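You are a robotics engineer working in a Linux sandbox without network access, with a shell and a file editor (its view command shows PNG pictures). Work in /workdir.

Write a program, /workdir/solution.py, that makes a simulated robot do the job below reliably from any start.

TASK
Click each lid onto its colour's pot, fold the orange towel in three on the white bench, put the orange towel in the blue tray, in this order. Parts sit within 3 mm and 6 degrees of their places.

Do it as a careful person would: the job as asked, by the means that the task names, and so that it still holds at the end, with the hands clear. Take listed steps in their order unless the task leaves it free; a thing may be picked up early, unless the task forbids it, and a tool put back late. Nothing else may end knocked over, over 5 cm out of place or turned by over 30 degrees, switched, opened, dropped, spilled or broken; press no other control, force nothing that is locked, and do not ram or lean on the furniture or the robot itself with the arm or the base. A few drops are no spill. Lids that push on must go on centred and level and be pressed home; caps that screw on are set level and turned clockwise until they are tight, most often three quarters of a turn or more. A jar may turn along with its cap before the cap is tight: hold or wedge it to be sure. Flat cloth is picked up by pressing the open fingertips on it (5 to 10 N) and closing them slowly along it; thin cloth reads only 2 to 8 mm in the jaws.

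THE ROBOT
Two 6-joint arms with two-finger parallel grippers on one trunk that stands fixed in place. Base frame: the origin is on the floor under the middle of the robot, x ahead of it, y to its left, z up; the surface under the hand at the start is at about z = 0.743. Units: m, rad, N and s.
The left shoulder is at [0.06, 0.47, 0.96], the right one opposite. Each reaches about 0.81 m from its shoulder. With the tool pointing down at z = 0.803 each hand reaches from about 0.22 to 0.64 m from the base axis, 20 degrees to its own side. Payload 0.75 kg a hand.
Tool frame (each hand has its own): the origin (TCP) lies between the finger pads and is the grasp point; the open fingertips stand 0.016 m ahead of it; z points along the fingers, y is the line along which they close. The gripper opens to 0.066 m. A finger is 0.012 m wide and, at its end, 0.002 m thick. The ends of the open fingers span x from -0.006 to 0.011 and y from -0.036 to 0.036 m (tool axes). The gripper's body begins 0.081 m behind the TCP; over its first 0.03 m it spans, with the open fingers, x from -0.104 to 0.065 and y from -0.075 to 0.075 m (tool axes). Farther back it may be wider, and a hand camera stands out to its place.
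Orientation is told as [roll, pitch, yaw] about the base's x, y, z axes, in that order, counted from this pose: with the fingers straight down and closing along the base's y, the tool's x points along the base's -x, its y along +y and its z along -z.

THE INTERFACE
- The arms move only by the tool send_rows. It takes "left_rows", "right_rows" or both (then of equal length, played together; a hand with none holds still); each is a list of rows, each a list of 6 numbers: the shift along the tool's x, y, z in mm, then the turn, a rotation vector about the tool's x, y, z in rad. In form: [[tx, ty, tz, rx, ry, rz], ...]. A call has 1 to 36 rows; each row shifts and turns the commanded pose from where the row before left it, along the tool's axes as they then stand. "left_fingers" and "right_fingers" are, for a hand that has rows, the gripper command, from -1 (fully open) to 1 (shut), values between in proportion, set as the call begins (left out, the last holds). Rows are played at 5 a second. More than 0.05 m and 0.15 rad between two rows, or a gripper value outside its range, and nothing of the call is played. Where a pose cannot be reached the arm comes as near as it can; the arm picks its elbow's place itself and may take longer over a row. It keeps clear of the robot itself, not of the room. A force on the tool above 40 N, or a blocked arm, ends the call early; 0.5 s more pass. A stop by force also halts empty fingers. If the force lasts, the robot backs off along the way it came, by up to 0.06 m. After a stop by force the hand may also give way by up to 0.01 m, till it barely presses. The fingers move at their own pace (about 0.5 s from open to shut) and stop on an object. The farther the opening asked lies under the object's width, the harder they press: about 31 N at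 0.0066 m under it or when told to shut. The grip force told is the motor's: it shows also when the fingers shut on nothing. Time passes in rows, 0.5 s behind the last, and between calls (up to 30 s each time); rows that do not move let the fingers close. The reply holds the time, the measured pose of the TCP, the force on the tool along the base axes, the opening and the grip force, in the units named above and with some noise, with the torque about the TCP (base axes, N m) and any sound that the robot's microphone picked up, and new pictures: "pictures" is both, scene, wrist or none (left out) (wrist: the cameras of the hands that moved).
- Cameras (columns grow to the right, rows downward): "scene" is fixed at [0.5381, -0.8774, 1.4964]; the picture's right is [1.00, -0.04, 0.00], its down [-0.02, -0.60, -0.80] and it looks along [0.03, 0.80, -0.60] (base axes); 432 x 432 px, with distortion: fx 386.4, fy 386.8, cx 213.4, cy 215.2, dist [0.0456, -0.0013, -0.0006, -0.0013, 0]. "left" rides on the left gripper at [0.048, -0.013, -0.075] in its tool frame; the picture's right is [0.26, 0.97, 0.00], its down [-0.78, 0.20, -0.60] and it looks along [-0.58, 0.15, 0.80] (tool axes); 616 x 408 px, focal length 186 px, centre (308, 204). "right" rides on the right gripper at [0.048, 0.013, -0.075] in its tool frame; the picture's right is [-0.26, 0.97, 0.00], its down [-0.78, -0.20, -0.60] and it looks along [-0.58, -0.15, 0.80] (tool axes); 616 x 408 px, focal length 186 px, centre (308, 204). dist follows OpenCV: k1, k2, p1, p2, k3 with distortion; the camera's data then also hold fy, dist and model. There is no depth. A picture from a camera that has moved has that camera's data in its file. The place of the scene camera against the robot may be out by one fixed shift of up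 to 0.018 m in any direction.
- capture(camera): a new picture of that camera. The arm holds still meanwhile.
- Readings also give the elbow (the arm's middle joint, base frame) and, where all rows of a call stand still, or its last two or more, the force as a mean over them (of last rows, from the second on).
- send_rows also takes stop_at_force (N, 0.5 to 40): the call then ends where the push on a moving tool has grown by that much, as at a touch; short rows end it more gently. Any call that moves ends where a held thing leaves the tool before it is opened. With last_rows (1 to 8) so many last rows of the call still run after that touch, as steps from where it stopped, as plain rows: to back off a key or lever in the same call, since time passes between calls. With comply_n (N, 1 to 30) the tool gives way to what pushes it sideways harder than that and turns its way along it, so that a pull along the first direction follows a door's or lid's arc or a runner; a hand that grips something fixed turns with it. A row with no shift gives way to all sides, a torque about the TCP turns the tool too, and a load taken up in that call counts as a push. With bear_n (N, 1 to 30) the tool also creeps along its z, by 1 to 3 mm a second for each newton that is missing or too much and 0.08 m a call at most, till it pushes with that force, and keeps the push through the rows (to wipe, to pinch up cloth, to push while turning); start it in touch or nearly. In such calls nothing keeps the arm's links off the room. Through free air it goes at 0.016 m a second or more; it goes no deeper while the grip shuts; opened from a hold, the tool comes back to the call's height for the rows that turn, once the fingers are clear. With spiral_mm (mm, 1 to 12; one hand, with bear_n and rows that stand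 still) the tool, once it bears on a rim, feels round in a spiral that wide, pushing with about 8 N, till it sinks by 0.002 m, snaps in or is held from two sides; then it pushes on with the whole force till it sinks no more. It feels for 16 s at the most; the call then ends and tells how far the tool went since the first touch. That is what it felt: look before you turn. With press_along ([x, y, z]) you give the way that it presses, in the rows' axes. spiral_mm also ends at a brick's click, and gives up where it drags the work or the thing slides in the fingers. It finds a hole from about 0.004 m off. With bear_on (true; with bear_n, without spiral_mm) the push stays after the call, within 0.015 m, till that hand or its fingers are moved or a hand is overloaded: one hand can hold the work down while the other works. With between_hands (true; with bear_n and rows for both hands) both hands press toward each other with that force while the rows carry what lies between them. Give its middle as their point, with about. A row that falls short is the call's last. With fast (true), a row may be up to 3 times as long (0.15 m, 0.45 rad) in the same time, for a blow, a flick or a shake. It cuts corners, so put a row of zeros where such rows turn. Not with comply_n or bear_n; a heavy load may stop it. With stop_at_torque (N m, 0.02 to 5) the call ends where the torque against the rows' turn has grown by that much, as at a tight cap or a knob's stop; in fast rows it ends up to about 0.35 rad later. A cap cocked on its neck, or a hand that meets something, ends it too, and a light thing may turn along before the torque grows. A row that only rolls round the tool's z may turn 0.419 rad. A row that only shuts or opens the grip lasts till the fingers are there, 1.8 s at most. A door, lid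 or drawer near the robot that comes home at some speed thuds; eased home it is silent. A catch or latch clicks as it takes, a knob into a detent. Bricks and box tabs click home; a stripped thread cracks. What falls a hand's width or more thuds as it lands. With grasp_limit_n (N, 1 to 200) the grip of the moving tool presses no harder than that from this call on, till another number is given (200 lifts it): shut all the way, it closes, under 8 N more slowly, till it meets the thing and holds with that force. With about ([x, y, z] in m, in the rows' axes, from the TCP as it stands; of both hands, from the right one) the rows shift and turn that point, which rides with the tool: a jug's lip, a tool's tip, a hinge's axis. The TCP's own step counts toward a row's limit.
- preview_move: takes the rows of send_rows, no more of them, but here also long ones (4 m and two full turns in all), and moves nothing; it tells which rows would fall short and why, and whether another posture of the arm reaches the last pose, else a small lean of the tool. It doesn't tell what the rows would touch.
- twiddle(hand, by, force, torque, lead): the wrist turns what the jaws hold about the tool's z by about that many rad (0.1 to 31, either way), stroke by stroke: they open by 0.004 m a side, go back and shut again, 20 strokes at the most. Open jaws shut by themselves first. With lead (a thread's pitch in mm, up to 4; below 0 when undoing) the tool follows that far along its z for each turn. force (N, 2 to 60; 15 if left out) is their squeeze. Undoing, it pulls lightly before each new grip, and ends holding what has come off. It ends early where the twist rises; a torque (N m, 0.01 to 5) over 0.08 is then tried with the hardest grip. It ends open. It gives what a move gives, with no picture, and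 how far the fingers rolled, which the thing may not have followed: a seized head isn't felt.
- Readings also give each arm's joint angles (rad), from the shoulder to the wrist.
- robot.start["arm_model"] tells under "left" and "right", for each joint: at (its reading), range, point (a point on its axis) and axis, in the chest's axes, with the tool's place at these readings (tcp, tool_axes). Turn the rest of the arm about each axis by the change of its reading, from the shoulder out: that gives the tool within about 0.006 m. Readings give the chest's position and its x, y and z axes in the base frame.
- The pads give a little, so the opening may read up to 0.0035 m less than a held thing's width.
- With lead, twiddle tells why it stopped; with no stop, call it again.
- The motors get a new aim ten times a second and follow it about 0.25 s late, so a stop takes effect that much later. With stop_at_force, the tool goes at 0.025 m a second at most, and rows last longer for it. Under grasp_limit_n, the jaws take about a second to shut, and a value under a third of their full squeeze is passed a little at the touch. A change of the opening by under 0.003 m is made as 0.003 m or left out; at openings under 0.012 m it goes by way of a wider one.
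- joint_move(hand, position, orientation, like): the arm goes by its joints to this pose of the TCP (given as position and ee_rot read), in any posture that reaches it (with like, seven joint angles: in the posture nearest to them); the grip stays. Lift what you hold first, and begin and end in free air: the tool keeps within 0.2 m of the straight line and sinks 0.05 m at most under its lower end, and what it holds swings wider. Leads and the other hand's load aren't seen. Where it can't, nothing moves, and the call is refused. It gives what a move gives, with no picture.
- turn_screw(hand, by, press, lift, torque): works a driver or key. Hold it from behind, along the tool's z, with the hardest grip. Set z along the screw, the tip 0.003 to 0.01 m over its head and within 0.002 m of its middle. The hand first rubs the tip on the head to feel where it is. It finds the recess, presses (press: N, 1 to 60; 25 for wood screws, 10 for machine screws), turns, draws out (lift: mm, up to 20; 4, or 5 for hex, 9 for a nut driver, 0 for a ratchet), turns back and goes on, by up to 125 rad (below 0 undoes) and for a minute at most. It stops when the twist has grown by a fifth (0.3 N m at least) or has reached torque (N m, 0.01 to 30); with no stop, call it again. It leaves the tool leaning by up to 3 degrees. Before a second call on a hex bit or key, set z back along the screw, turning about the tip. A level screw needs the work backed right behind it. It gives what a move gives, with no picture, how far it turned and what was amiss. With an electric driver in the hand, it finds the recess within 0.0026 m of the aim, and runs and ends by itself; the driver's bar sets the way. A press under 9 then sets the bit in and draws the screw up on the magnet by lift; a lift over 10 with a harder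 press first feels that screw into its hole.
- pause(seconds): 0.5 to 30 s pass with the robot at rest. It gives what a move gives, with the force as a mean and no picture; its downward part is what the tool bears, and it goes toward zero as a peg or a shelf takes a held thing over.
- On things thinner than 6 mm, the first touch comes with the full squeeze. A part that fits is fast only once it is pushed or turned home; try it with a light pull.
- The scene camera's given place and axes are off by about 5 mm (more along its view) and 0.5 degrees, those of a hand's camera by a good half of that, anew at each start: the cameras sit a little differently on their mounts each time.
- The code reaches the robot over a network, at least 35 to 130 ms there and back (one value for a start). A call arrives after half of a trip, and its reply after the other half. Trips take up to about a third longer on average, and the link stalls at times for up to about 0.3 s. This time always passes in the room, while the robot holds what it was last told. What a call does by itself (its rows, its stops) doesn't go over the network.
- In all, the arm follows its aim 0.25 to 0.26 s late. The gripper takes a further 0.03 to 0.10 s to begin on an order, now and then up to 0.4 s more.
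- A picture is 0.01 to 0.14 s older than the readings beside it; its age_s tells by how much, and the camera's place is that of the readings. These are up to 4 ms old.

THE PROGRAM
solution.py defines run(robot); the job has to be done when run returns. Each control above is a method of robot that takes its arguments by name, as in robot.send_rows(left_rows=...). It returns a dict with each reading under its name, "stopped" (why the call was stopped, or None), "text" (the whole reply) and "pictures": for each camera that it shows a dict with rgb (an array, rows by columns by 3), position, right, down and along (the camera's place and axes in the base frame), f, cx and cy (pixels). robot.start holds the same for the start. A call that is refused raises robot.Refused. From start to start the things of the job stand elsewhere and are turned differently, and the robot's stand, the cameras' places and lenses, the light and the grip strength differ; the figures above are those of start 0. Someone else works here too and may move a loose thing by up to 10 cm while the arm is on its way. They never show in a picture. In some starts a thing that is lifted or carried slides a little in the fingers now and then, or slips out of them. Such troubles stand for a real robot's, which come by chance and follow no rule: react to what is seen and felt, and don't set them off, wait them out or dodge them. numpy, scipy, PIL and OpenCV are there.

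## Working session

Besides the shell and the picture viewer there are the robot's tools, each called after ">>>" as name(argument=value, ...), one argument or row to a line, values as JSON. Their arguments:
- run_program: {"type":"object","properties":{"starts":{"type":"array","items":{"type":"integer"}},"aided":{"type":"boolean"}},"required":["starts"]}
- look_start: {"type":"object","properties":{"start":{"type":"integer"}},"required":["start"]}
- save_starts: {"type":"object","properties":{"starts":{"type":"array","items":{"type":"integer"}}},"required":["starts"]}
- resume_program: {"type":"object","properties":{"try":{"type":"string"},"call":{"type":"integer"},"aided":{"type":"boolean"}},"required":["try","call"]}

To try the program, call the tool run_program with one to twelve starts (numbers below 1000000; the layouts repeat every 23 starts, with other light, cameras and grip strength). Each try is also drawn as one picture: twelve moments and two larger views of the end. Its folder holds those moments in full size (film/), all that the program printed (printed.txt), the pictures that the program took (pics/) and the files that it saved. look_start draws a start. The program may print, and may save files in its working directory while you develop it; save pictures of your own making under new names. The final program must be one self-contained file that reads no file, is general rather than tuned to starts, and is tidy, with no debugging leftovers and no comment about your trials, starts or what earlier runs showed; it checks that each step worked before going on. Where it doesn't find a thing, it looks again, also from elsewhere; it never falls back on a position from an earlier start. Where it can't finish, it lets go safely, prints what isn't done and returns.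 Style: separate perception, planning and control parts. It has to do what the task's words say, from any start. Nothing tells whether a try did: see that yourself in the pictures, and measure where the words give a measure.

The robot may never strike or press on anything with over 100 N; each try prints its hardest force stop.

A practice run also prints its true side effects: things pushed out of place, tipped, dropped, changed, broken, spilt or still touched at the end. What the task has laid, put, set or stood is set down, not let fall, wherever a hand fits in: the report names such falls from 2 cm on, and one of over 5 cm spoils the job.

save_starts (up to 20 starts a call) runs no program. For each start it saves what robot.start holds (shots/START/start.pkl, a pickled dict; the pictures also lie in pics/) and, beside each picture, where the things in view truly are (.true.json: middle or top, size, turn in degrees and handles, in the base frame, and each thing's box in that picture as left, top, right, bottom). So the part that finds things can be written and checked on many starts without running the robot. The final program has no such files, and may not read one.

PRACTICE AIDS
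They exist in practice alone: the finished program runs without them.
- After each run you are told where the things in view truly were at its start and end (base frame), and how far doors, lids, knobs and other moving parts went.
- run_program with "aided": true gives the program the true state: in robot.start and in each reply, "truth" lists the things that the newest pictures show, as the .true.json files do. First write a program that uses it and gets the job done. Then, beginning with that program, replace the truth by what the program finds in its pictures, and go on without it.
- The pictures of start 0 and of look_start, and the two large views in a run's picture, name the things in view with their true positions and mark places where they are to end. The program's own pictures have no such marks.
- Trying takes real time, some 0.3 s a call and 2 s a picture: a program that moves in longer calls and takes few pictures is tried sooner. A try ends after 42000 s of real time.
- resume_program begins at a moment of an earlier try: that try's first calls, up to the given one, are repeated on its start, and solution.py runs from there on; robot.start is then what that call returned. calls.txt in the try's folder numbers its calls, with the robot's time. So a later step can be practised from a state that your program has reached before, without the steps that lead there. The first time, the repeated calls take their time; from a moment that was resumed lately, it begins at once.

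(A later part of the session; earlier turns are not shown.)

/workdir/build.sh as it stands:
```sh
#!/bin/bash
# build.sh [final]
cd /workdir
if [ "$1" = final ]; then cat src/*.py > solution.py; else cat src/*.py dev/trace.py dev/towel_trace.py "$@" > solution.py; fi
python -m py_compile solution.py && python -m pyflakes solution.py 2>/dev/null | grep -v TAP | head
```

>>> run_program(
  starts=[342,344,321,311,323,327,333,340,341,319,137,309],
  aided=true,
)

```text
start 342: the program ran to its end; ended at 20 s after 14 calls; force stops 0; side effects: none; picture: runs/059_start342/film.png
truly, at the start (base frame, m): paint pot block middle [0.645, 0.388, 0.767], turned -6.0 degrees; purple pot lid middle [0.294, 0.403, 0.748], turned -120.0 degrees; green pot lid middle [0.351, 0.296, 0.748], turned -63.0 degrees; yellow pot lid middle [0.286, 0.191, 0.748], turned 69.0 degrees; red pot lid middle [0.497, 0.164, 0.748], turned 40.0 degrees; blue pot lid middle [0.448, 0.502, 0.748], turned -178.0 degrees; orange towel middle [0.409, 0.006, 0.758], its own corners [[0.313, 0.03, 0.741], [0.443, 0.102, 0.741], [0.494, 0.029, 0.741], [0.366, -0.137, 0.742]], 29% lying open; white bench top [0.568, 0.061, 0.74], turned -91.0 degrees; blue tray top [0.444, -0.307, 0.744], turned -91.0 degrees; blue tray middle [0.444, -0.307, 0.757], turned -91.0 degrees
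truly, at the end (base frame, m): paint pot block middle [0.645, 0.388, 0.767], turned -6.0 degrees; purple pot lid middle [0.294, 0.403, 0.748], turned -120.0 degrees; green pot lid middle [0.351, 0.296, 0.748], turned -63.0 degrees; yellow pot lid middle [0.286, 0.191, 0.748], turned 69.0 degrees; red pot lid middle [0.497, 0.164, 0.748], turned 40.0 degrees; blue pot lid middle [0.448, 0.502, 0.748], turned -178.0 degrees; orange towel middle [0.409, 0.006, 0.758], its own corners [[0.313, 0.03, 0.741], [0.443, 0.102, 0.741], [0.494, 0.029, 0.741], [0.366, -0.137, 0.742]], 29% lying open; white bench top [0.568, 0.061, 0.74], turned -91.0 degrees; blue tray top [0.444, -0.307, 0.744], turned -91.0 degrees; blue tray middle [0.444, -0.307, 0.757], turned -91.0 degrees
tray err [ 3. -2.] -0.2 z -2 s0.4 s0.2 r1.2 l2.2 r0.6 r0.3 r0.7

start 344: the program ran to its end; ended at 23 s after 14 calls; force stops 0; side effects: none; picture: runs/059_start344/film.png
truly, at the start (base frame, m): paint pot block middle [0.578, 0.715, 0.777], turned 160.0 degrees; purple pot lid middle [0.313, 0.555, 0.758], turned -96.0 degrees; green pot lid middle [0.355, 0.851, 0.758], turned 125.0 degrees; yellow pot lid middle [0.385, 0.576, 0.758], turned -86.0 degrees; red pot lid middle [0.585, 0.513, 0.758], turned 170.0 degrees; blue pot lid middle [0.379, 0.759, 0.758], turned -20.0 degrees; orange towel middle [0.548, 0.26, 0.769], its own corners [[0.463, 0.331, 0.751], [0.61, 0.33, 0.751], [0.618, 0.253, 0.751], [0.489, 0.138, 0.751]], 26% lying open; white bench top [0.599, 0.323, 0.75], turned -88.0 degrees; blue tray top [0.491, -0.051, 0.754], turned -88.0 degrees; blue tray middle [0.491, -0.051, 0.767], turned -88.0 degrees
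truly, at the end (base frame, m): paint pot block middle [0.578, 0.715, 0.777], turned 160.0 degrees; purple pot lid middle [0.313, 0.555, 0.758], turned -96.0 degrees; green pot lid middle [0.355, 0.851, 0.758], turned 125.0 degrees; yellow pot lid middle [0.385, 0.576, 0.758], turned -86.0 degrees; red pot lid middle [0.585, 0.513, 0.758], turned 170.0 degrees; blue pot lid middle [0.379, 0.759, 0.758], turned -20.0 degrees; orange towel middle [0.548, 0.26, 0.769], its own corners [[0.463, 0.331, 0.751], [0.61, 0.33, 0.751], [0.618, 0.253, 0.751], [0.489, 0.138, 0.751]], 26% lying open; white bench top [0.599, 0.323, 0.75], turned -88.0 degrees; blue tray top [0.491, -0.051, 0.754], turned -88.0 degrees; yellow t-shirt middle [0.562, -0.783, 0.752], its own corners (two of the hem, then the upper outer ends) [[0.325, -0.624, 0.751], [0.336, -0.957, 0.752], [0.685, -1.031, 0.753], [0.668, -0.527, 0.753]], the middle of its top edge [0.765, -0.776, 0.751], 100% lying open
tray err [2. 1.] 0.2 z -3 s0.9 s0.3 l1.5 l1.0 r1.5 r0.5 r1.5

start 321: the program ran to its end; ended at 21 s after 14 calls; force stops 0; side effects: none; picture: runs/059_start321/film.png
truly, at the start (base frame, m): paint pot block middle [0.526, 0.763, 0.773], turned 160.0 degrees; purple pot lid middle [0.262, 0.604, 0.754], turned -96.0 degrees; green pot lid middle [0.304, 0.9, 0.754], turned 125.0 degrees; yellow pot lid middle [0.334, 0.625, 0.754], turned -86.0 degrees; red pot lid middle [0.533, 0.561, 0.754], turned 170.0 degrees; blue pot lid middle [0.327, 0.807, 0.754], turned -20.0 degrees; orange towel middle [0.497, 0.308, 0.766], its own corners [[0.411, 0.38, 0.747], [0.558, 0.379, 0.747], [0.567, 0.301, 0.747], [0.437, 0.186, 0.747]], 26% lying open; white bench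 top [0.547, 0.371, 0.746], turned -88.0 degrees; blue tray top [0.44, -0.002, 0.75], turned -88.0 degrees; blue tray middle [0.44, -0.002, 0.764], turned -88.0 degrees
truly, at the end (base frame, m): paint pot block middle [0.526, 0.763, 0.773], turned 160.0 degrees; purple pot lid middle [0.262, 0.604, 0.754], turned -96.0 degrees; yellow pot lid middle [0.334, 0.625, 0.754], turned -86.0 degrees; red pot lid middle [0.533, 0.561, 0.754], turned 170.0 degrees; blue pot lid middle [0.327, 0.807, 0.754], turned -20.0 degrees; orange towel middle [0.497, 0.308, 0.766], its own corners [[0.411, 0.38, 0.747], [0.558, 0.379, 0.747], [0.567, 0.301, 0.747], [0.437, 0.186, 0.747]], 26% lying open; white bench top [0.547, 0.371, 0.746], turned -88.0 degrees; blue tray top [0.44, -0.002, 0.75], turned -88.0 degrees; yellow t-shirt middle [0.51, -0.734, 0.748], its own corners (two of the hem, then the upper outer ends) [[0.273, -0.576, 0.748], [0.284, -0.909, 0.749], [0.633, -0.983, 0.749], [0.617, -0.478, 0.749]], the middle of its top edge [0.713, -0.728, 0.748], 100% lying open
tray err [ 2. -3.] -0.3 z -1 s0.8 s0.2 l1.7 l0.5 r1.1 r0.5 r0.4

start 311: the program ran to its end; ended at 21 s after 14 calls; force stops 0; side effects: none; picture: runs/059_start311/film.png
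truly, at the start (base frame, m): paint pot block middle [0.519, 0.706, 0.767], turned 12.0 degrees; purple pot lid middle [0.352, 0.524, 0.748], turned 35.0 degrees; green pot lid middle [0.341, 0.741, 0.748], turned 65.0 degrees; yellow pot lid middle [0.325, 0.323, 0.748], turned 119.0 degrees; red pot lid middle [0.558, 0.488, 0.748], turned 166.0 degrees; blue pot lid middle [0.353, 0.649, 0.748], turned 90.0 degrees; orange towel middle [0.518, 0.229, 0.761], its own corners [[0.456, 0.29, 0.741], [0.542, 0.314, 0.769], [0.594, 0.198, 0.741], [0.46, 0.13, 0.764]], 23% lying open; white bench top [0.588, 0.286, 0.74], turned -95.0 degrees; blue tray top [0.438, -0.072, 0.744], turned -95.0 degrees; blue tray middle [0.438, -0.072, 0.758], turned -95.0 degrees
truly, at the end (base frame, m): paint pot block middle [0.519, 0.706, 0.767], turned 12.0 degrees; purple pot lid middle [0.352, 0.524, 0.748], turned 35.0 degrees; green pot lid middle [0.341, 0.741, 0.748], turned 65.0 degrees; yellow pot lid middle [0.325, 0.323, 0.748], turned 119.0 degrees; red pot lid middle [0.558, 0.488, 0.748], turned 166.0 degrees; blue pot lid middle [0.353, 0.649, 0.748], turned 90.0 degrees; orange towel middle [0.518, 0.229, 0.761], its own corners [[0.456, 0.29, 0.741], [0.542, 0.314, 0.769], [0.594, 0.198, 0.741], [0.46, 0.13, 0.764]], 23% lying open; white bench top [0.588, 0.286, 0.74], turned -95.0 degrees; blue tray top [0.438, -0.072, 0.744], turned -95.0 degrees; yellow t-shirt middle [0.423, -0.808, 0.742], its own corners (two of the hem, then the upper outer ends) [[0.206, -0.623, 0.742], [0.179, -0.955, 0.743], [0.517, -1.069, 0.743], [0.558, -0.566, 0.743]], the middle of its top edge [0.625, -0.824, 0.742], 100% lying open
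tray err [-3.  1.] 0.2 z -4 s1.3 s0.5 l1.2 l0.7 r1.3 r0.4 r0.9

start 323: the program crashed; ended at 18 s after 13 calls; force stops 0; side effects: none; picture: runs/059_start323/film.png
truly, at the start (base frame, m): paint pot block middle [0.583, 0.497, 0.77], turned 120.0 degrees; purple pot lid middle [0.535, 0.299, 0.751], turned -33.0 degrees; green pot lid middle [0.413, 0.479, 0.751], turned 127.0 degrees; yellow pot lid middle [0.374, 0.105, 0.751], turned 80.0 degrees; red pot lid middle [0.375, 0.264, 0.751], turned 160.0 degrees; blue pot lid middle [0.318, 0.378, 0.751], turned 107.0 degrees; orange towel middle [0.507, 0.033, 0.763], its own corners [[0.406, 0.058, 0.743], [0.479, 0.111, 0.77], [0.579, 0.072, 0.743], [0.485, -0.117, 0.744]], 25% lying open; white bench top [0.602, 0.08, 0.743], turned -88.0 degrees; blue tray top [0.494, -0.294, 0.747], turned -88.0 degrees
truly, at the end (base frame, m): paint pot block middle [0.583, 0.497, 0.77], turned 120.0 degrees; purple pot lid middle [0.535, 0.299, 0.751], turned -33.0 degrees; green pot lid middle [0.413, 0.479, 0.751], turned 127.0 degrees; yellow pot lid middle [0.374, 0.105, 0.751], turned 80.0 degrees; red pot lid middle [0.375, 0.264, 0.751], turned 160.0 degrees; blue pot lid middle [0.318, 0.378, 0.751], turned 107.0 degrees; orange towel middle [0.507, 0.033, 0.763], its own corners [[0.406, 0.058, 0.743], [0.479, 0.111, 0.77], [0.579, 0.072, 0.743], [0.485, -0.117, 0.744]], 25% lying open; white bench top [0.602, 0.08, 0.743], turned -88.0 degrees; blue tray top [0.494, -0.294, 0.747], turned -88.0 degrees; blue tray middle [0.494, -0.294, 0.76], turned -88.0 degrees
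Traceback (most recent call last):
  File "solution.py", line 2382, in run
    print('tray err',((S['tray'][:2]-t['centre'][:2])*1000).round(),round(np.degrees(wrap(S['tray'][2]-np.radians(t['yaw']+90),np.pi)),1),'z',round((S.bench_z-t['foot_top_z'][0])*1000),*SUR)
                                     ~^^^^^^^^^^
KeyError: 'centre'

start 327: the program ran to its end; ended at 22 s after 14 calls; force stops 0; side effects: none; picture: runs/059_start327/film.png
truly, at the start (base frame, m): paint pot block middle [0.616, 0.425, 0.762], turned 161.0 degrees; purple pot lid middle [0.556, 0.174, 0.743], turned 98.0 degrees; green pot lid middle [0.42, 0.333, 0.743], turned 150.0 degrees; yellow pot lid middle [0.309, 0.142, 0.743], turned -116.0 degrees; red pot lid middle [0.433, 0.142, 0.743], turned 125.0 degrees; blue pot lid middle [0.399, 0.439, 0.743], turned 117.0 degrees; orange towel middle [0.412, -0.048, 0.755], its own corners [[0.332, 0.0, 0.736], [0.48, 0.038, 0.736], [0.513, -0.063, 0.736], [0.364, -0.192, 0.737]], 28% lying open; white bench top [0.57, 0.001, 0.736], turned -97.0 degrees; blue tray top [0.407, -0.352, 0.739], turned -97.0 degrees; blue tray middle [0.407, -0.352, 0.753], turned -97.0 degrees
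truly, at the end (base frame, m): paint pot block middle [0.616, 0.425, 0.762], turned 161.0 degrees; purple pot lid middle [0.556, 0.174, 0.743], turned 98.0 degrees; green pot lid middle [0.42, 0.333, 0.743], turned 150.0 degrees; yellow pot lid middle [0.309, 0.142, 0.743], turned -116.0 degrees; red pot lid middle [0.433, 0.142, 0.743], turned 125.0 degrees; blue pot lid middle [0.399, 0.439, 0.743], turned 117.0 degrees; orange towel middle [0.412, -0.048, 0.755], its own corners [[0.332, 0.0, 0.736], [0.48, 0.038, 0.736], [0.513, -0.063, 0.736], [0.364, -0.192, 0.737]], 28% lying open; white bench top [0.57, 0.001, 0.736], turned -97.0 degrees; blue tray top [0.407, -0.352, 0.739], turned -97.0 degrees; blue tray middle [0.407, -0.352, 0.753], turned -97.0 degrees
tray err [-5.  0.] -0.1 z -2 s0.6 s0.2 r0.7 l2.3 r0.8 r0.4 r2.4

start 333: the program crashed; ended at 19 s after 14 calls; force stops 0; side effects: none; picture: runs/059_start333/film.png
truly, at the start (base frame, m): paint pot block middle [0.645, 0.419, 0.76], turned -58.0 degrees; purple pot lid middle [0.35, 0.256, 0.741], turned 99.0 degrees; green pot lid middle [0.466, 0.391, 0.741], turned 35.0 degrees; yellow pot lid middle [0.386, 0.491, 0.741], turned 94.0 degrees; red pot lid middle [0.522, 0.12, 0.741], turned 18.0 degrees; blue pot lid middle [0.428, 0.272, 0.741], turned 86.0 degrees; orange towel middle [0.503, -0.055, 0.752], its own corners [[0.409, -0.039, 0.734], [0.475, 0.02, 0.752], [0.58, -0.021, 0.734], [0.466, -0.206, 0.758]], 26% lying open; white bench top [0.574, -0.013, 0.733], turned -97.0 degrees; blue tray top [0.412, -0.367, 0.737], turned -97.0 degrees
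truly, at the end (base frame, m): paint pot block middle [0.645, 0.419, 0.76], turned -58.0 degrees; purple pot lid middle [0.35, 0.256, 0.741], turned 99.0 degrees; green pot lid middle [0.466, 0.391, 0.741], turned 35.0 degrees; yellow pot lid middle [0.386, 0.491, 0.741], turned 94.0 degrees; red pot lid middle [0.522, 0.12, 0.741], turned 18.0 degrees; blue pot lid middle [0.428, 0.272, 0.741], turned 86.0 degrees; orange towel middle [0.503, -0.055, 0.752], its own corners [[0.409, -0.039, 0.734], [0.475, 0.02, 0.752], [0.58, -0.021, 0.734], [0.466, -0.206, 0.758]], 26% lying open; white bench top [0.574, -0.013, 0.733], turned -97.0 degrees; blue tray top [0.412, -0.367, 0.737], turned -97.0 degrees; blue tray middle [0.412, -0.367, 0.75], turned -97.0 degrees
Traceback (most recent call last):
  File "solution.py", line 2382, in run
    print('tray err',((S['tray'][:2]-t['centre'][:2])*1000).round(),round(np.degrees(wrap(S['tray'][2]-np.radians(t['yaw']+90),np.pi)),1),'z',round((S.bench_z-t['foot_top_z'][0])*1000),*SUR)
                                     ~^^^^^^^^^^
KeyError: 'centre'

start 340: the program ran to its end; ended at 20 s after 14 calls; force stops 0; side effects: none; picture: runs/059_start340/film.png
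truly, at the start (base frame, m): paint pot block middle [0.615, 0.428, 0.767], turned -179.0 degrees; purple pot lid middle [0.409, 0.281, 0.748], turned 98.0 degrees; green pot lid middle [0.605, 0.119, 0.748], turned 22.0 degrees; yellow pot lid middle [0.404, 0.196, 0.748], turned -47.0 degrees; red pot lid middle [0.266, 0.208, 0.748], turned 161.0 degrees; blue pot lid middle [0.364, 0.406, 0.748], turned 166.0 degrees; orange towel middle [0.514, -0.018, 0.759], its own corners [[0.426, 0.039, 0.742], [0.574, 0.061, 0.741], [0.593, -0.016, 0.741], [0.448, -0.148, 0.742]], 28% lying open; blue tray top [0.405, -0.348, 0.744], turned -96.0 degrees; blue tray middle [0.405, -0.348, 0.757], turned -96.0 degrees
truly, at the end (base frame, m): paint pot block middle [0.615, 0.428, 0.767], turned -179.0 degrees; purple pot lid middle [0.409, 0.281, 0.748], turned 98.0 degrees; green pot lid middle [0.605, 0.119, 0.748], turned 22.0 degrees; yellow pot lid middle [0.404, 0.196, 0.748], turned -47.0 degrees; red pot lid middle [0.266, 0.208, 0.748], turned 161.0 degrees; blue pot lid middle [0.364, 0.406, 0.748], turned 166.0 degrees; orange towel middle [0.514, -0.018, 0.759], its own corners [[0.426, 0.039, 0.742], [0.574, 0.061, 0.741], [0.593, -0.016, 0.741], [0.448, -0.148, 0.742]], 28% lying open; white bench top [0.562, 0.007, 0.74], turned -96.0 degrees; blue tray top [0.405, -0.348, 0.744], turned -96.0 degrees; blue tray middle [0.405, -0.348, 0.757], turned -96.0 degrees
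tray err [1. 2.] 0.0 z -1 s1.1 s0.4 r1.6 l1.1 r0.7 r0.3 r0.6

start 341: the program ran to its end; ended at 22 s after 15 calls; force stops 0; side effects: none; picture: runs/059_start341/film.png
truly, at the start (base frame, m): paint pot block middle [0.711, 0.432, 0.774], turned 78.0 degrees; purple pot lid middle [0.555, 0.588, 0.755], turned 20.0 degrees; green pot lid middle [0.557, 0.281, 0.755], turned -137.0 degrees; yellow pot lid middle [0.386, 0.393, 0.755], turned -159.0 degrees; red pot lid middle [0.376, 0.521, 0.755], turned 114.0 degrees; blue pot lid middle [0.466, 0.223, 0.755], turned -5.0 degrees; orange towel middle [0.536, 0.088, 0.767], its own corners [[0.435, 0.112, 0.751], [0.56, 0.201, 0.748], [0.63, 0.112, 0.748], [0.525, -0.069, 0.748]], 32% lying open; white bench top [0.603, 0.093, 0.747], turned -95.0 degrees; blue tray top [0.451, -0.265, 0.751], turned -95.0 degrees; blue tray middle [0.451, -0.265, 0.765], turned -95.0 degrees
truly, at the end (base frame, m): paint pot block middle [0.711, 0.432, 0.774], turned 78.0 degrees; purple pot lid middle [0.555, 0.588, 0.755], turned 20.0 degrees; green pot lid middle [0.557, 0.281, 0.755], turned -137.0 degrees; yellow pot lid middle [0.386, 0.393, 0.755], turned -159.0 degrees; red pot lid middle [0.376, 0.521, 0.755], turned 114.0 degrees; blue pot lid middle [0.466, 0.223, 0.755], turned -5.0 degrees; orange towel middle [0.536, 0.088, 0.767], its own corners [[0.435, 0.112, 0.751], [0.56, 0.201, 0.748], [0.63, 0.112, 0.748], [0.525, -0.069, 0.748]], 32% lying open; white bench top [0.603, 0.093, 0.747], turned -95.0 degrees; blue tray top [0.451, -0.265, 0.751], turned -95.0 degrees; blue tray middle [0.451, -0.265, 0.765], turned -95.0 degrees
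tray err [-1.  2.] -0.2 z -3 s0.9 s0.4 r2.7 l1.3 r0.8 r0.4 r2.2

start 319: the program ran to its end; ended at 20 s after 14 calls; force stops 0; side effects: none; picture: runs/059_start319/film.png
truly, at the start (base frame, m): paint pot block middle [0.645, 0.388, 0.759], turned -6.0 degrees; purple pot lid middle [0.294, 0.403, 0.74], turned -120.0 degrees; green pot lid middle [0.351, 0.296, 0.74], turned -63.0 degrees; yellow pot lid middle [0.286, 0.191, 0.74], turned 69.0 degrees; red pot lid middle [0.497, 0.164, 0.74], turned 40.0 degrees; blue pot lid middle [0.448, 0.502, 0.74], turned -178.0 degrees; orange towel middle [0.409, 0.006, 0.75], its own corners [[0.313, 0.03, 0.732], [0.443, 0.102, 0.732], [0.494, 0.029, 0.732], [0.366, -0.137, 0.734]], 29% lying open; white bench top [0.568, 0.061, 0.732], turned -91.0 degrees; blue tray top [0.444, -0.307, 0.736], turned -91.0 degrees; blue tray middle [0.444, -0.307, 0.749], turned -91.0 degrees
truly, at the end (base frame, m): paint pot block middle [0.645, 0.388, 0.759], turned -6.0 degrees; purple pot lid middle [0.294, 0.403, 0.74], turned -120.0 degrees; green pot lid middle [0.351, 0.296, 0.74], turned -63.0 degrees; yellow pot lid middle [0.286, 0.191, 0.74], turned 69.0 degrees; red pot lid middle [0.497, 0.164, 0.74], turned 40.0 degrees; blue pot lid middle [0.448, 0.502, 0.74], turned -178.0 degrees; orange towel middle [0.409, 0.006, 0.75], its own corners [[0.313, 0.03, 0.732], [0.443, 0.102, 0.732], [0.494, 0.029, 0.732], [0.366, -0.137, 0.734]], 29% lying open; white bench top [0.568, 0.061, 0.732], turned -91.0 degrees; blue tray top [0.444, -0.307, 0.736], turned -91.0 degrees; blue tray middle [0.444, -0.307, 0.749], turned -91.0 degrees
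tray err [ 1. -3.] 0.2 z -1 s1.5 s0.8 l1.7 r1.3 l1.2 r0.8 r0.3 r0.9

start 137: the program ran to its end; ended at 22 s after 14 calls; force stops 0; side effects: none; picture: runs/059_start137/film.png
truly, at the start (base frame, m): paint pot block middle [0.526, 0.763, 0.759], turned 160.0 degrees; purple pot lid middle [0.262, 0.604, 0.74], turned -96.0 degrees; green pot lid middle [0.304, 0.9, 0.74], turned 125.0 degrees; yellow pot lid middle [0.334, 0.625, 0.74], turned -86.0 degrees; red pot lid middle [0.533, 0.561, 0.74], turned 170.0 degrees; blue pot lid middle [0.327, 0.807, 0.74], turned -20.0 degrees; orange towel middle [0.497, 0.308, 0.751], its own corners [[0.411, 0.38, 0.733], [0.558, 0.379, 0.733], [0.567, 0.301, 0.733], [0.437, 0.186, 0.733]], 26% lying open; white bench top [0.547, 0.371, 0.732], turned -88.0 degrees; blue tray top [0.44, -0.002, 0.736], turned -88.0 degrees; blue tray middle [0.44, -0.002, 0.749], turned -88.0 degrees
truly, at the end (base frame, m): paint pot block middle [0.526, 0.763, 0.759], turned 160.0 degrees; purple pot lid middle [0.262, 0.604, 0.74], turned -96.0 degrees; green pot lid middle [0.304, 0.9, 0.74], turned 125.0 degrees; yellow pot lid middle [0.334, 0.625, 0.74], turned -86.0 degrees; red pot lid middle [0.533, 0.561, 0.74], turned 170.0 degrees; blue pot lid middle [0.327, 0.807, 0.74], turned -20.0 degrees; orange towel middle [0.497, 0.308, 0.751], its own corners [[0.411, 0.38, 0.733], [0.558, 0.379, 0.733], [0.567, 0.301, 0.733], [0.437, 0.186, 0.733]], 26% lying open; white bench top [0.547, 0.371, 0.732], turned -88.0 degrees; blue tray top [0.44, -0.002, 0.736], turned -88.0 degrees; yellow t-shirt middle [0.51, -0.734, 0.734], its own corners (two of the hem, then the upper outer ends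) [[0.273, -0.576, 0.734], [0.284, -0.909, 0.734], [0.633, -0.983, 0.735], [0.617, -0.478, 0.735]], the middle of its top edge [0.713, -0.728, 0.733], 100% lying open
tray err [ 0. -2.] -0.0 z -1 s0.9 s0.4 l1.0 l1.9 r1.3 r0.5 r2.2

start 309: the program ran to its end; ended at 21 s after 14 calls; force stops 0; side effects: none; picture: runs/059_start309/film.png
truly, at the start (base frame, m): paint pot block middle [0.61, 0.273, 0.769], turned -174.0 degrees; purple pot lid middle [0.316, 0.451, 0.75], turned 136.0 degrees; green pot lid middle [0.437, 0.494, 0.75], turned -144.0 degrees; yellow pot lid middle [0.318, 0.134, 0.75], turned -15.0 degrees; red pot lid middle [0.41, 0.237, 0.75], turned 157.0 degrees; blue pot lid middle [0.291, 0.295, 0.75], turned 137.0 degrees; orange towel middle [0.462, -0.019, 0.762], its own corners [[0.37, -0.014, 0.743], [0.481, 0.078, 0.743], [0.536, 0.016, 0.743], [0.443, -0.166, 0.745]], 28% lying open; white bench top [0.571, 0.038, 0.742], turned -92.0 degrees; blue tray top [0.435, -0.326, 0.746], turned -92.0 degrees; blue tray middle [0.435, -0.326, 0.76], turned -92.0 degrees
truly, at the end (base frame, m): paint pot block middle [0.61, 0.273, 0.769], turned -174.0 degrees; purple pot lid middle [0.316, 0.451, 0.75], turned 136.0 degrees; green pot lid middle [0.437, 0.494, 0.75], turned -144.0 degrees; yellow pot lid middle [0.318, 0.134, 0.75], turned -15.0 degrees; red pot lid middle [0.41, 0.237, 0.75], turned 157.0 degrees; blue pot lid middle [0.291, 0.295, 0.75], turned 137.0 degrees; orange towel middle [0.462, -0.019, 0.762], its own corners [[0.37, -0.014, 0.743], [0.481, 0.078, 0.743], [0.536, 0.016, 0.743], [0.443, -0.166, 0.745]], 28% lying open; white bench top [0.571, 0.038, 0.742], turned -92.0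 degrees; blue tray top [0.435, -0.326, 0.746], turned -92.0 degrees; blue tray middle [0.435, -0.326, 0.76], turned -92.0 degrees
tray err [ 1. -2.] -0.4 z -2 s0.3 s0.1 l2.9 r1.1 l2.3 r1.8 r1.2 r1.2
```

```bash
cd /workdir; ./build.sh final; python dev/lint.py; cp solution.py final_060.py; wc -l solution.py; df -h /workdir | tail -1; rm -rf runs/059_*/pics runs/059_*/data.pkl
```

```text
2251 solution.py
/dev/vda        252G   14G   68G  17% /
```

>>> run_program(
  starts=[349,350,351,352,353,354,355,356,357,358,359,360],
)

```text
start 349: the program ran to its end; ended at 1022 s after 491 calls; force stops 0; side effects: none; picture: runs/060_start349/film.png
truly, at the start (base frame, m): paint pot block middle [0.74, 0.383, 0.774], turned 101.0 degrees; purple pot lid middle [0.364, 0.132, 0.755], turned 177.0 degrees; green pot lid middle [0.468, 0.438, 0.755], turned -175.0 degrees; yellow pot lid middle [0.578, 0.199, 0.755], turned -101.0 degrees; red pot lid middle [0.462, 0.213, 0.755], turned -174.0 degrees; blue pot lid middle [0.475, 0.345, 0.755], turned -57.0 degrees; orange towel middle [0.525, -0.005, 0.766], its own corners [[0.447, 0.044, 0.748], [0.526, 0.08, 0.776], [0.601, 0.005, 0.748], [0.458, -0.093, 0.759]], 25% lying open; white bench top [0.595, 0.03, 0.747], turned -94.0 degrees; blue tray top [0.451, -0.331, 0.751], turned -94.0 degrees; blue tray middle [0.451, -0.331, 0.764], turned -94.0 degrees
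truly, at the end (base frame, m): paint pot block middle [0.718, 0.389, 0.774], turned 102.0 degrees; purple pot lid middle [0.676, 0.324, 0.796], turned -179.0 degrees; green pot lid middle [0.652, 0.431, 0.796], turned -174.0 degrees; yellow pot lid middle [0.783, 0.347, 0.796], turned -83.0 degrees; red pot lid middle [0.76, 0.455, 0.796], turned -140.0 degrees; blue pot lid middle [0.718, 0.389, 0.796], turned -2.0 degrees; orange towel middle [0.477, -0.33, 0.757], its own corners [[0.612, -0.419, 0.763], [0.338, -0.379, 0.752], [0.321, -0.294, 0.755], [0.595, -0.303, 0.753]], 39% lying open; white bench top [0.595, 0.03, 0.747], turned -94.0 degrees; blue tray top [0.451, -0.331, 0.751], turned -94.0 degrees; blue tray middle [0.451, -0.331, 0.764], turned -94.0 degrees

start 350: the program ran to its end; ended at 999 s after 475 calls; force stops 0; side effects: none; picture: runs/060_start350/film.png
truly, at the start (base frame, m): paint pot block middle [0.616, 0.425, 0.76], turned 161.0 degrees; purple pot lid middle [0.556, 0.174, 0.741], turned 98.0 degrees; green pot lid middle [0.42, 0.333, 0.741], turned 150.0 degrees; yellow pot lid middle [0.309, 0.142, 0.741], turned -116.0 degrees; red pot lid middle [0.433, 0.142, 0.741], turned 125.0 degrees; blue pot lid middle [0.399, 0.439, 0.741], turned 117.0 degrees; orange towel middle [0.412, -0.048, 0.752], its own corners [[0.332, 0.0, 0.734], [0.48, 0.038, 0.734], [0.513, -0.063, 0.734], [0.364, -0.192, 0.734]], 28% lying open; white bench top [0.57, 0.001, 0.733], turned -97.0 degrees; blue tray top [0.407, -0.352, 0.737], turned -97.0 degrees
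truly, at the end (base frame, m): paint pot block middle [0.617, 0.425, 0.76], turned 161.0 degrees; purple pot lid middle [0.651, 0.355, 0.782], turned 120.0 degrees; green pot lid middle [0.547, 0.392, 0.782], turned 162.0 degrees; yellow pot lid middle [0.687, 0.459, 0.782], turned -66.0 degrees; red pot lid middle [0.583, 0.495, 0.782], turned 155.0 degrees; blue pot lid middle [0.617, 0.425, 0.782], turned 120.0 degrees; orange towel middle [0.408, -0.345, 0.744], its own corners [[0.558, -0.293, 0.742], [0.284, -0.293, 0.754], [0.261, -0.4, 0.755], [0.53, -0.402, 0.74]], 33% lying open; white bench top [0.57, 0.001, 0.733], turned -97.0 degrees; blue tray top [0.407, -0.352, 0.737], turned -97.0 degrees; blue tray middle [0.407, -0.352, 0.751], turned -97.0 degrees

start 351: the program ran to its end; ended at 440 s after 259 calls; force stops 0; side effects: none; picture: runs/060_start351/film.png
truly, at the start (base frame, m): paint pot block middle [0.614, 0.322, 0.758], turned -47.0 degrees; purple pot lid middle [0.378, 0.528, 0.739], turned 1.0 degrees; green pot lid middle [0.417, 0.332, 0.739], turned -26.0 degrees; yellow pot lid middle [0.34, 0.203, 0.739], turned 37.0 degrees; red pot lid middle [0.483, 0.164, 0.739], turned 128.0 degrees; blue pot lid middle [0.588, 0.528, 0.739], turned 64.0 degrees; orange towel middle [0.458, -0.01, 0.748], its own corners [[0.358, -0.001, 0.732], [0.468, 0.091, 0.732], [0.589, 0.037, 0.732], [0.452, -0.168, 0.732]], 33% lying open; white bench top [0.599, 0.019, 0.732], turned -96.0 degrees; blue tray top [0.442, -0.337, 0.735], turned -96.0 degrees; blue tray middle [0.442, -0.337, 0.749], turned -96.0 degrees
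truly, at the end (base frame, m): paint pot block middle [0.622, 0.32, 0.758], turned -47.0 degrees; purple pot lid middle [0.624, 0.398, 0.781], turned -18.0 degrees; green pot lid middle [0.699, 0.318, 0.781], turned 28.0 degrees; yellow pot lid middle [0.544, 0.323, 0.781], turned 60.0 degrees; red pot lid middle [0.619, 0.243, 0.781], turned 141.0 degrees; blue pot lid middle [0.622, 0.32, 0.781], turned 44.0 degrees; orange towel middle [0.448, -0.346, 0.741], its own corners [[0.305, -0.278, 0.747], [0.582, -0.355, 0.739], [0.589, -0.423, 0.746], [0.31, -0.391, 0.749]], 33% lying open; white bench top [0.599, 0.019, 0.732], turned -96.0 degrees; blue tray top [0.442, -0.337, 0.735], turned -96.0 degrees; blue tray middle [0.442, -0.337, 0.749], turned -96.0 degrees

start 352: the program ran to its end; ended at 1305 s after 620 calls; force stops 0; side effects: none; picture: runs/060_start352/film.png
truly, at the start (base frame, m): paint pot block middle [0.717, 0.225, 0.773], turned -129.0 degrees; purple pot lid middle [0.37, 0.072, 0.754], turned 36.0 degrees; green pot lid middle [0.421, 0.551, 0.754], turned 118.0 degrees; yellow pot lid middle [0.544, 0.143, 0.754], turned -178.0 degrees; red pot lid middle [0.528, 0.332, 0.754], turned -169.0 degrees; blue pot lid middle [0.433, 0.431, 0.754], turned -3.0 degrees; orange towel middle [0.559, -0.036, 0.767], its own corners [[0.465, 0.013, 0.752], [0.552, 0.047, 0.775], [0.608, 0.005, 0.747], [0.517, -0.164, 0.748]], 24% lying open; white bench top [0.605, 0.013, 0.746], turned -97.0 degrees; blue tray top [0.441, -0.34, 0.75], turned -97.0 degrees; blue tray middle [0.441, -0.34, 0.764], turned -97.0 degrees
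truly, at the end (base frame, m): paint pot block middle [0.691, 0.236, 0.773], turned -130.0 degrees; purple pot lid middle [0.769, 0.243, 0.796], turned 61.0 degrees; green pot lid middle [0.698, 0.159, 0.796], turned 79.0 degrees; yellow pot lid middle [0.684, 0.314, 0.796], turned 166.0 degrees; red pot lid middle [0.614, 0.229, 0.796], turned -178.0 degrees; blue pot lid middle [0.691, 0.236, 0.796], turned 29.0 degrees; orange towel middle [0.44, -0.34, 0.755], its own corners [[0.3, -0.385, 0.775], [0.574, -0.394, 0.767], [0.579, -0.292, 0.76], [0.306, -0.289, 0.767]], 33% lying open; white bench top [0.605, 0.013, 0.746], turned -97.0 degrees; blue tray top [0.441, -0.34, 0.75], turned -97.0 degrees; blue tray middle [0.441, -0.34, 0.764], turned -97.0 degrees

start 353: the program ran to its end; ended at 357 s after 269 calls; force stops 0; side effects: none; picture: runs/060_start353/film.png
truly, at the start (base frame, m): paint pot block middle [0.637, 0.267, 0.766], turned -135.0 degrees; purple pot lid middle [0.498, 0.462, 0.747], turned -156.0 degrees; green pot lid middle [0.395, 0.451, 0.747], turned 72.0 degrees; yellow pot lid middle [0.407, 0.343, 0.747], turned -32.0 degrees; red pot lid middle [0.416, 0.175, 0.747], turned 88.0 degrees; blue pot lid middle [0.3, 0.323, 0.747], turned -46.0 degrees; orange towel middle [0.523, 0.07, 0.759], its own corners [[0.44, 0.087, 0.74], [0.505, 0.152, 0.766], [0.621, 0.097, 0.74], [0.505, -0.061, 0.741]], 25% lying open; white bench top [0.578, 0.048, 0.739], turned -92.0 degrees; blue tray top [0.447, -0.318, 0.743], turned -92.0 degrees; blue tray middle [0.447, -0.318, 0.756], turned -92.0 degrees
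truly, at the end (base frame, m): paint pot block middle [0.646, 0.265, 0.766], turned -136.0 degrees; purple pot lid middle [0.724, 0.264, 0.788], turned -127.0 degrees; green pot lid middle [0.645, 0.187, 0.788], turned 109.0 degrees; yellow pot lid middle [0.647, 0.342, 0.788], turned -26.0 degrees; red pot lid middle [0.568, 0.266, 0.788], turned 105.0 degrees; blue pot lid middle [0.646, 0.265, 0.788], turned -25.0 degrees; orange towel middle [0.523, 0.07, 0.759], its own corners [[0.44, 0.087, 0.74], [0.505, 0.152, 0.766], [0.621, 0.097, 0.74], [0.505, -0.061, 0.741]], 25% lying open; white bench top [0.578, 0.048, 0.739], turned -92.0 degrees; blue tray top [0.447, -0.318, 0.743], turned -92.0 degrees; blue tray middle [0.447, -0.318, 0.756], turned -92.0 degrees
Not done: click each lid onto its pot; fold the towel in three and put it in the tray (these lids are not clicked on: yellow).

start 354: the program ran to its end; ended at 1929 s after 868 calls; force stops 4, the hardest at 50 N; side effects: none; picture: runs/060_start354/film.png
truly, at the start (base frame, m): paint pot block middle [0.606, 0.505, 0.763], turned 152.0 degrees; purple pot lid middle [0.461, 0.368, 0.744], turned -93.0 degrees; green pot lid middle [0.367, 0.59, 0.744], turned -81.0 degrees; yellow pot lid middle [0.385, 0.402, 0.744], turned 21.0 degrees; red pot lid middle [0.548, 0.32, 0.744], turned 166.0 degrees; blue pot lid middle [0.386, 0.273, 0.744], turned -160.0 degrees; orange towel middle [0.507, 0.083, 0.756], its own corners [[0.421, 0.162, 0.742], [0.583, 0.158, 0.737], [0.59, 0.066, 0.737], [0.427, -0.048, 0.738]], 28% lying open; white bench top [0.589, 0.123, 0.736], turned -96.0 degrees; blue tray top [0.43, -0.232, 0.74], turned -96.0 degrees; blue tray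 middle [0.43, -0.232, 0.754], turned -96.0 degrees
truly, at the end (base frame, m): paint pot block middle [0.612, 0.506, 0.763], turned 152.0 degrees; purple pot lid middle [0.635, 0.432, 0.785], turned -83.0 degrees; green pot lid middle [0.538, 0.483, 0.785], turned -101.0 degrees; yellow pot lid middle [0.687, 0.529, 0.785], turned -19.0 degrees; red pot lid middle [0.59, 0.58, 0.785], turned -164.0 degrees; blue pot lid middle [0.612, 0.506, 0.785], turned -124.0 degrees; orange towel middle [0.435, -0.228, 0.748], its own corners [[0.297, -0.187, 0.756], [0.552, -0.219, 0.742], [0.553, -0.338, 0.756], [0.295, -0.264, 0.741]], 38% lying open; white bench top [0.589, 0.123, 0.736], turned -96.0 degrees; blue tray top [0.433, -0.225, 0.74], turned -95.0 degrees; blue tray middle [0.433, -0.225, 0.754], turned -95.0 degrees

start 355: the program ran to its end; ended at 638 s after 349 calls; force stops 0; side effects: none; picture: runs/060_start355/film.png
truly, at the start (base frame, m): paint pot block middle [0.61, 0.273, 0.77], turned -174.0 degrees; purple pot lid middle [0.316, 0.451, 0.751], turned 136.0 degrees; green pot lid middle [0.437, 0.494, 0.751], turned -144.0 degrees; yellow pot lid middle [0.318, 0.134, 0.751], turned -15.0 degrees; red pot lid middle [0.41, 0.237, 0.751], turned 157.0 degrees; blue pot lid middle [0.291, 0.295, 0.751], turned 137.0 degrees; orange towel middle [0.462, -0.019, 0.763], its own corners [[0.37, -0.014, 0.744], [0.481, 0.078, 0.744], [0.536, 0.016, 0.744], [0.443, -0.166, 0.746]], 28% lying open; white bench top [0.571, 0.038, 0.743], turned -92.0 degrees; blue tray top [0.435, -0.326, 0.747], turned -92.0 degrees; blue tray middle [0.435, -0.326, 0.761], turned -92.0 degrees
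truly, at the end (base frame, m): paint pot block middle [0.613, 0.271, 0.77], turned -173.0 degrees; purple pot lid middle [0.675, 0.223, 0.793], turned -179.0 degrees; green pot lid middle [0.565, 0.21, 0.793], turned 179.0 degrees; yellow pot lid middle [0.662, 0.332, 0.793], turned 25.0 degrees; red pot lid middle [0.552, 0.319, 0.793], turned 172.0 degrees; blue pot lid middle [0.613, 0.271, 0.793], turned 154.0 degrees; orange towel middle [0.43, -0.326, 0.751], its own corners [[0.572, -0.278, 0.755], [0.291, -0.274, 0.75], [0.282, -0.387, 0.763], [0.562, -0.394, 0.767]], 35% lying open; white bench top [0.571, 0.038, 0.743], turned -92.0 degrees; blue tray top [0.435, -0.326, 0.747], turned -92.0 degrees; blue tray middle [0.435, -0.326, 0.761], turned -92.0 degrees

start 356: the program ran to its end; ended at 676 s after 369 calls; force stops 0; side effects: none; picture: runs/060_start356/film.png
truly, at the start (base frame, m): paint pot block middle [0.645, 0.419, 0.767], turned -58.0 degrees; purple pot lid middle [0.35, 0.256, 0.748], turned 99.0 degrees; green pot lid middle [0.466, 0.391, 0.748], turned 35.0 degrees; yellow pot lid middle [0.386, 0.491, 0.748], turned 94.0 degrees; red pot lid middle [0.522, 0.12, 0.748], turned 18.0 degrees; blue pot lid middle [0.428, 0.272, 0.748], turned 86.0 degrees; orange towel middle [0.503, -0.055, 0.76], its own corners [[0.409, -0.039, 0.742], [0.475, 0.02, 0.759], [0.58, -0.021, 0.741], [0.466, -0.206, 0.765]], 26% lying open; white bench top [0.574, -0.013, 0.74], turned -97.0 degrees; blue tray top [0.412, -0.367, 0.744], turned -97.0 degrees; blue tray middle [0.412, -0.367, 0.758], turned -97.0 degrees
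truly, at the end (base frame, m): paint pot block middle [0.66, 0.417, 0.767], turned -57.0 degrees; purple pot lid middle [0.677, 0.493, 0.789], turned 139.0 degrees; green pot lid middle [0.736, 0.401, 0.789], turned 85.0 degrees; yellow pot lid middle [0.584, 0.433, 0.789], turned 78.0 degrees; red pot lid middle [0.644, 0.341, 0.789], turned 41.0 degrees; blue pot lid middle [0.66, 0.417, 0.789], turned 109.0 degrees; orange towel middle [0.424, -0.369, 0.751], its own corners [[0.552, -0.465, 0.745], [0.281, -0.417, 0.747], [0.289, -0.32, 0.747], [0.557, -0.349, 0.755]], 37% lying open; white bench top [0.574, -0.013, 0.74], turned -97.0 degrees; blue tray top [0.412, -0.367, 0.744], turned -97.0 degrees; blue tray middle [0.412, -0.367, 0.758], turned -97.0 degrees

start 357: the program ran to its end; ended at 1369 s after 649 calls; force stops 0; side effects: none; picture: runs/060_start357/film.png
truly, at the start (base frame, m): paint pot block middle [0.519, 0.706, 0.765], turned 12.0 degrees; purple pot lid middle [0.352, 0.524, 0.746], turned 35.0 degrees; green pot lid middle [0.341, 0.741, 0.746], turned 65.0 degrees; yellow pot lid middle [0.325, 0.323, 0.746], turned 119.0 degrees; red pot lid middle [0.558, 0.488, 0.746], turned 166.0 degrees; blue pot lid middle [0.353, 0.649, 0.746], turned 90.0 degrees; orange towel middle [0.518, 0.229, 0.759], its own corners [[0.456, 0.29, 0.739], [0.542, 0.314, 0.767], [0.594, 0.198, 0.739], [0.46, 0.13, 0.762]], 23% lying open; white bench top [0.588, 0.286, 0.738], turned -95.0 degrees; blue tray top [0.438, -0.072, 0.742], turned -95.0 degrees; blue tray middle [0.438, -0.072, 0.756], turned -95.0 degrees
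truly, at the end (base frame, m): paint pot block middle [0.524, 0.71, 0.765], turned 10.0 degrees; purple pot lid middle [0.46, 0.754, 0.787], turned 60.0 degrees; green pot lid middle [0.569, 0.774, 0.787], turned 56.0 degrees; yellow pot lid middle [0.48, 0.646, 0.787], turned 169.0 degrees; red pot lid middle [0.588, 0.665, 0.787], turned -178.0 degrees; blue pot lid middle [0.524, 0.71, 0.787], turned 85.0 degrees; orange towel middle [0.443, -0.061, 0.75], its own corners [[0.579, -0.136, 0.743], [0.313, -0.122, 0.763], [0.31, -0.014, 0.755], [0.563, -0.004, 0.752]], 35% lying open; white bench top [0.588, 0.286, 0.738], turned -95.0 degrees; blue tray top [0.438, -0.068, 0.742], turned -94.0 degrees; yellow t-shirt middle [0.423, -0.808, 0.741], its own corners (two of the hem, then the upper outer ends) [[0.206, -0.623, 0.74], [0.179, -0.955, 0.741], [0.517, -1.069, 0.741], [0.558, -0.566, 0.741]], the middle of its top edge [0.625, -0.824, 0.74], 100% lying open

start 358: the program ran to its end; ended at 680 s after 361 calls; force stops 0; side effects: none; picture: runs/060_start358/film.png
truly, at the start (base frame, m): paint pot block middle [0.612, 0.447, 0.763], turned 90.0 degrees; purple pot lid middle [0.389, 0.53, 0.744], turned 108.0 degrees; green pot lid middle [0.386, 0.403, 0.744], turned -174.0 degrees; yellow pot lid middle [0.389, 0.633, 0.744], turned -38.0 degrees; red pot lid middle [0.449, 0.264, 0.744], turned -36.0 degrees; blue pot lid middle [0.39, 0.178, 0.744], turned 13.0 degrees; orange towel middle [0.555, 0.093, 0.759], its own corners [[0.452, 0.107, 0.741], [0.526, 0.163, 0.764], [0.636, 0.097, 0.737], [0.511, -0.047, 0.738]], 25% lying open; white bench top [0.593, 0.107, 0.736], turned -96.0 degrees; blue tray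 top [0.436, -0.249, 0.74], turned -96.0 degrees; blue tray middle [0.436, -0.249, 0.754], turned -96.0 degrees
truly, at the end (base frame, m): paint pot block middle [0.618, 0.446, 0.763], turned 92.0 degrees; purple pot lid middle [0.566, 0.389, 0.786], turned 89.0 degrees; green pot lid middle [0.561, 0.498, 0.786], turned -156.0 degrees; yellow pot lid middle [0.675, 0.393, 0.786], turned -71.0 degrees; red pot lid middle [0.671, 0.503, 0.786], turned -2.0 degrees; blue pot lid middle [0.618, 0.446, 0.786], turned 51.0 degrees; orange towel middle [0.436, -0.255, 0.746], its own corners [[0.3, -0.194, 0.755], [0.583, -0.236, 0.743], [0.562, -0.347, 0.741], [0.29, -0.302, 0.754]], 36% lying open; white bench top [0.593, 0.107, 0.736], turned -96.0 degrees; blue tray top [0.436, -0.249, 0.74], turned -96.0 degrees; blue tray middle [0.436, -0.249, 0.754], turned -96.0 degrees

start 359: the program ran to its end; ended at 632 s after 335 calls; force stops 0; side effects: none; picture: runs/060_start359/film.png
truly, at the start (base frame, m): paint pot block middle [0.617, 0.424, 0.769], turned 118.0 degrees; purple pot lid middle [0.427, 0.362, 0.75], turned -164.0 degrees; green pot lid middle [0.313, 0.559, 0.75], turned 63.0 degrees; yellow pot lid middle [0.278, 0.185, 0.75], turned 43.0 degrees; red pot lid middle [0.495, 0.213, 0.75], turned 28.0 degrees; blue pot lid middle [0.33, 0.27, 0.75], turned 6.0 degrees; orange towel middle [0.448, 0.033, 0.761], its own corners [[0.365, 0.039, 0.743], [0.481, 0.131, 0.743], [0.535, 0.06, 0.743], [0.418, -0.109, 0.743]], 28% lying open; white bench top [0.565, 0.056, 0.742], turned -90.0 degrees; blue tray top [0.442, -0.313, 0.746], turned -90.0 degrees
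truly, at the end (base frame, m): paint pot block middle [0.622, 0.425, 0.769], turned 116.0 degrees; purple pot lid middle [0.597, 0.351, 0.792], turned -146.0 degrees; green pot lid middle [0.548, 0.449, 0.792], turned 40.0 degrees; yellow pot lid middle [0.695, 0.4, 0.792], turned 137.0 degrees; red pot lid middle [0.646, 0.498, 0.792], turned 61.0 degrees; blue pot lid middle [0.622, 0.425, 0.792], turned 38.0 degrees; orange towel middle [0.437, -0.302, 0.751], its own corners [[0.304, -0.384, 0.749], [0.586, -0.34, 0.764], [0.572, -0.223, 0.754], [0.3, -0.269, 0.756]], 34% lying open; white bench top [0.565, 0.056, 0.742], turned -90.0 degrees; blue tray top [0.442, -0.313, 0.746], turned -90.0 degrees; blue tray middle [0.442, -0.313, 0.76], turned -90.0 degrees

start 360: the program ran to its end; ended at 422 s after 274 calls; force stops 0; side effects: none; picture: runs/060_start360/film.png
truly, at the start (base frame, m): paint pot block middle [0.657, 0.445, 0.759], turned -88.0 degrees; purple pot lid middle [0.557, 0.283, 0.74], turned 43.0 degrees; green pot lid middle [0.521, 0.55, 0.74], turned -170.0 degrees; yellow pot lid middle [0.612, 0.194, 0.74], turned -163.0 degrees; red pot lid middle [0.412, 0.204, 0.74], turned 180.0 degrees; blue pot lid middle [0.369, 0.639, 0.74], turned -126.0 degrees; orange towel middle [0.471, 0.035, 0.752], its own corners [[0.375, 0.087, 0.745], [0.536, 0.104, 0.733], [0.551, 0.035, 0.733], [0.406, -0.088, 0.735]], 28% lying open; white bench top [0.592, 0.067, 0.732], turned -96.0 degrees; blue tray top [0.437, -0.29, 0.736], turned -96.0 degrees; blue tray middle [0.437, -0.29, 0.749], turned -96.0 degrees
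truly, at the end (base frame, m): paint pot block middle [0.673, 0.446, 0.759], turned -88.0 degrees; purple pot lid middle [0.725, 0.503, 0.781], turned 65.0 degrees; green pot lid middle [0.73, 0.393, 0.781], turned 143.0 degrees; yellow pot lid middle [0.615, 0.498, 0.781], turned -131.0 degrees; red pot lid middle [0.62, 0.388, 0.781], turned -150.0 degrees; blue pot lid middle [0.673, 0.446, 0.781], turned 145.0 degrees; orange towel middle [0.445, -0.287, 0.74], its own corners [[0.301, -0.24, 0.743], [0.58, -0.249, 0.738], [0.595, -0.344, 0.742], [0.308, -0.345, 0.759]], 35% lying open; white bench top [0.592, 0.067, 0.732], turned -96.0 degrees; blue tray top [0.437, -0.29, 0.736], turned -96.0 degrees; blue tray middle [0.437, -0.29, 0.749], turned -96.0 degrees
```

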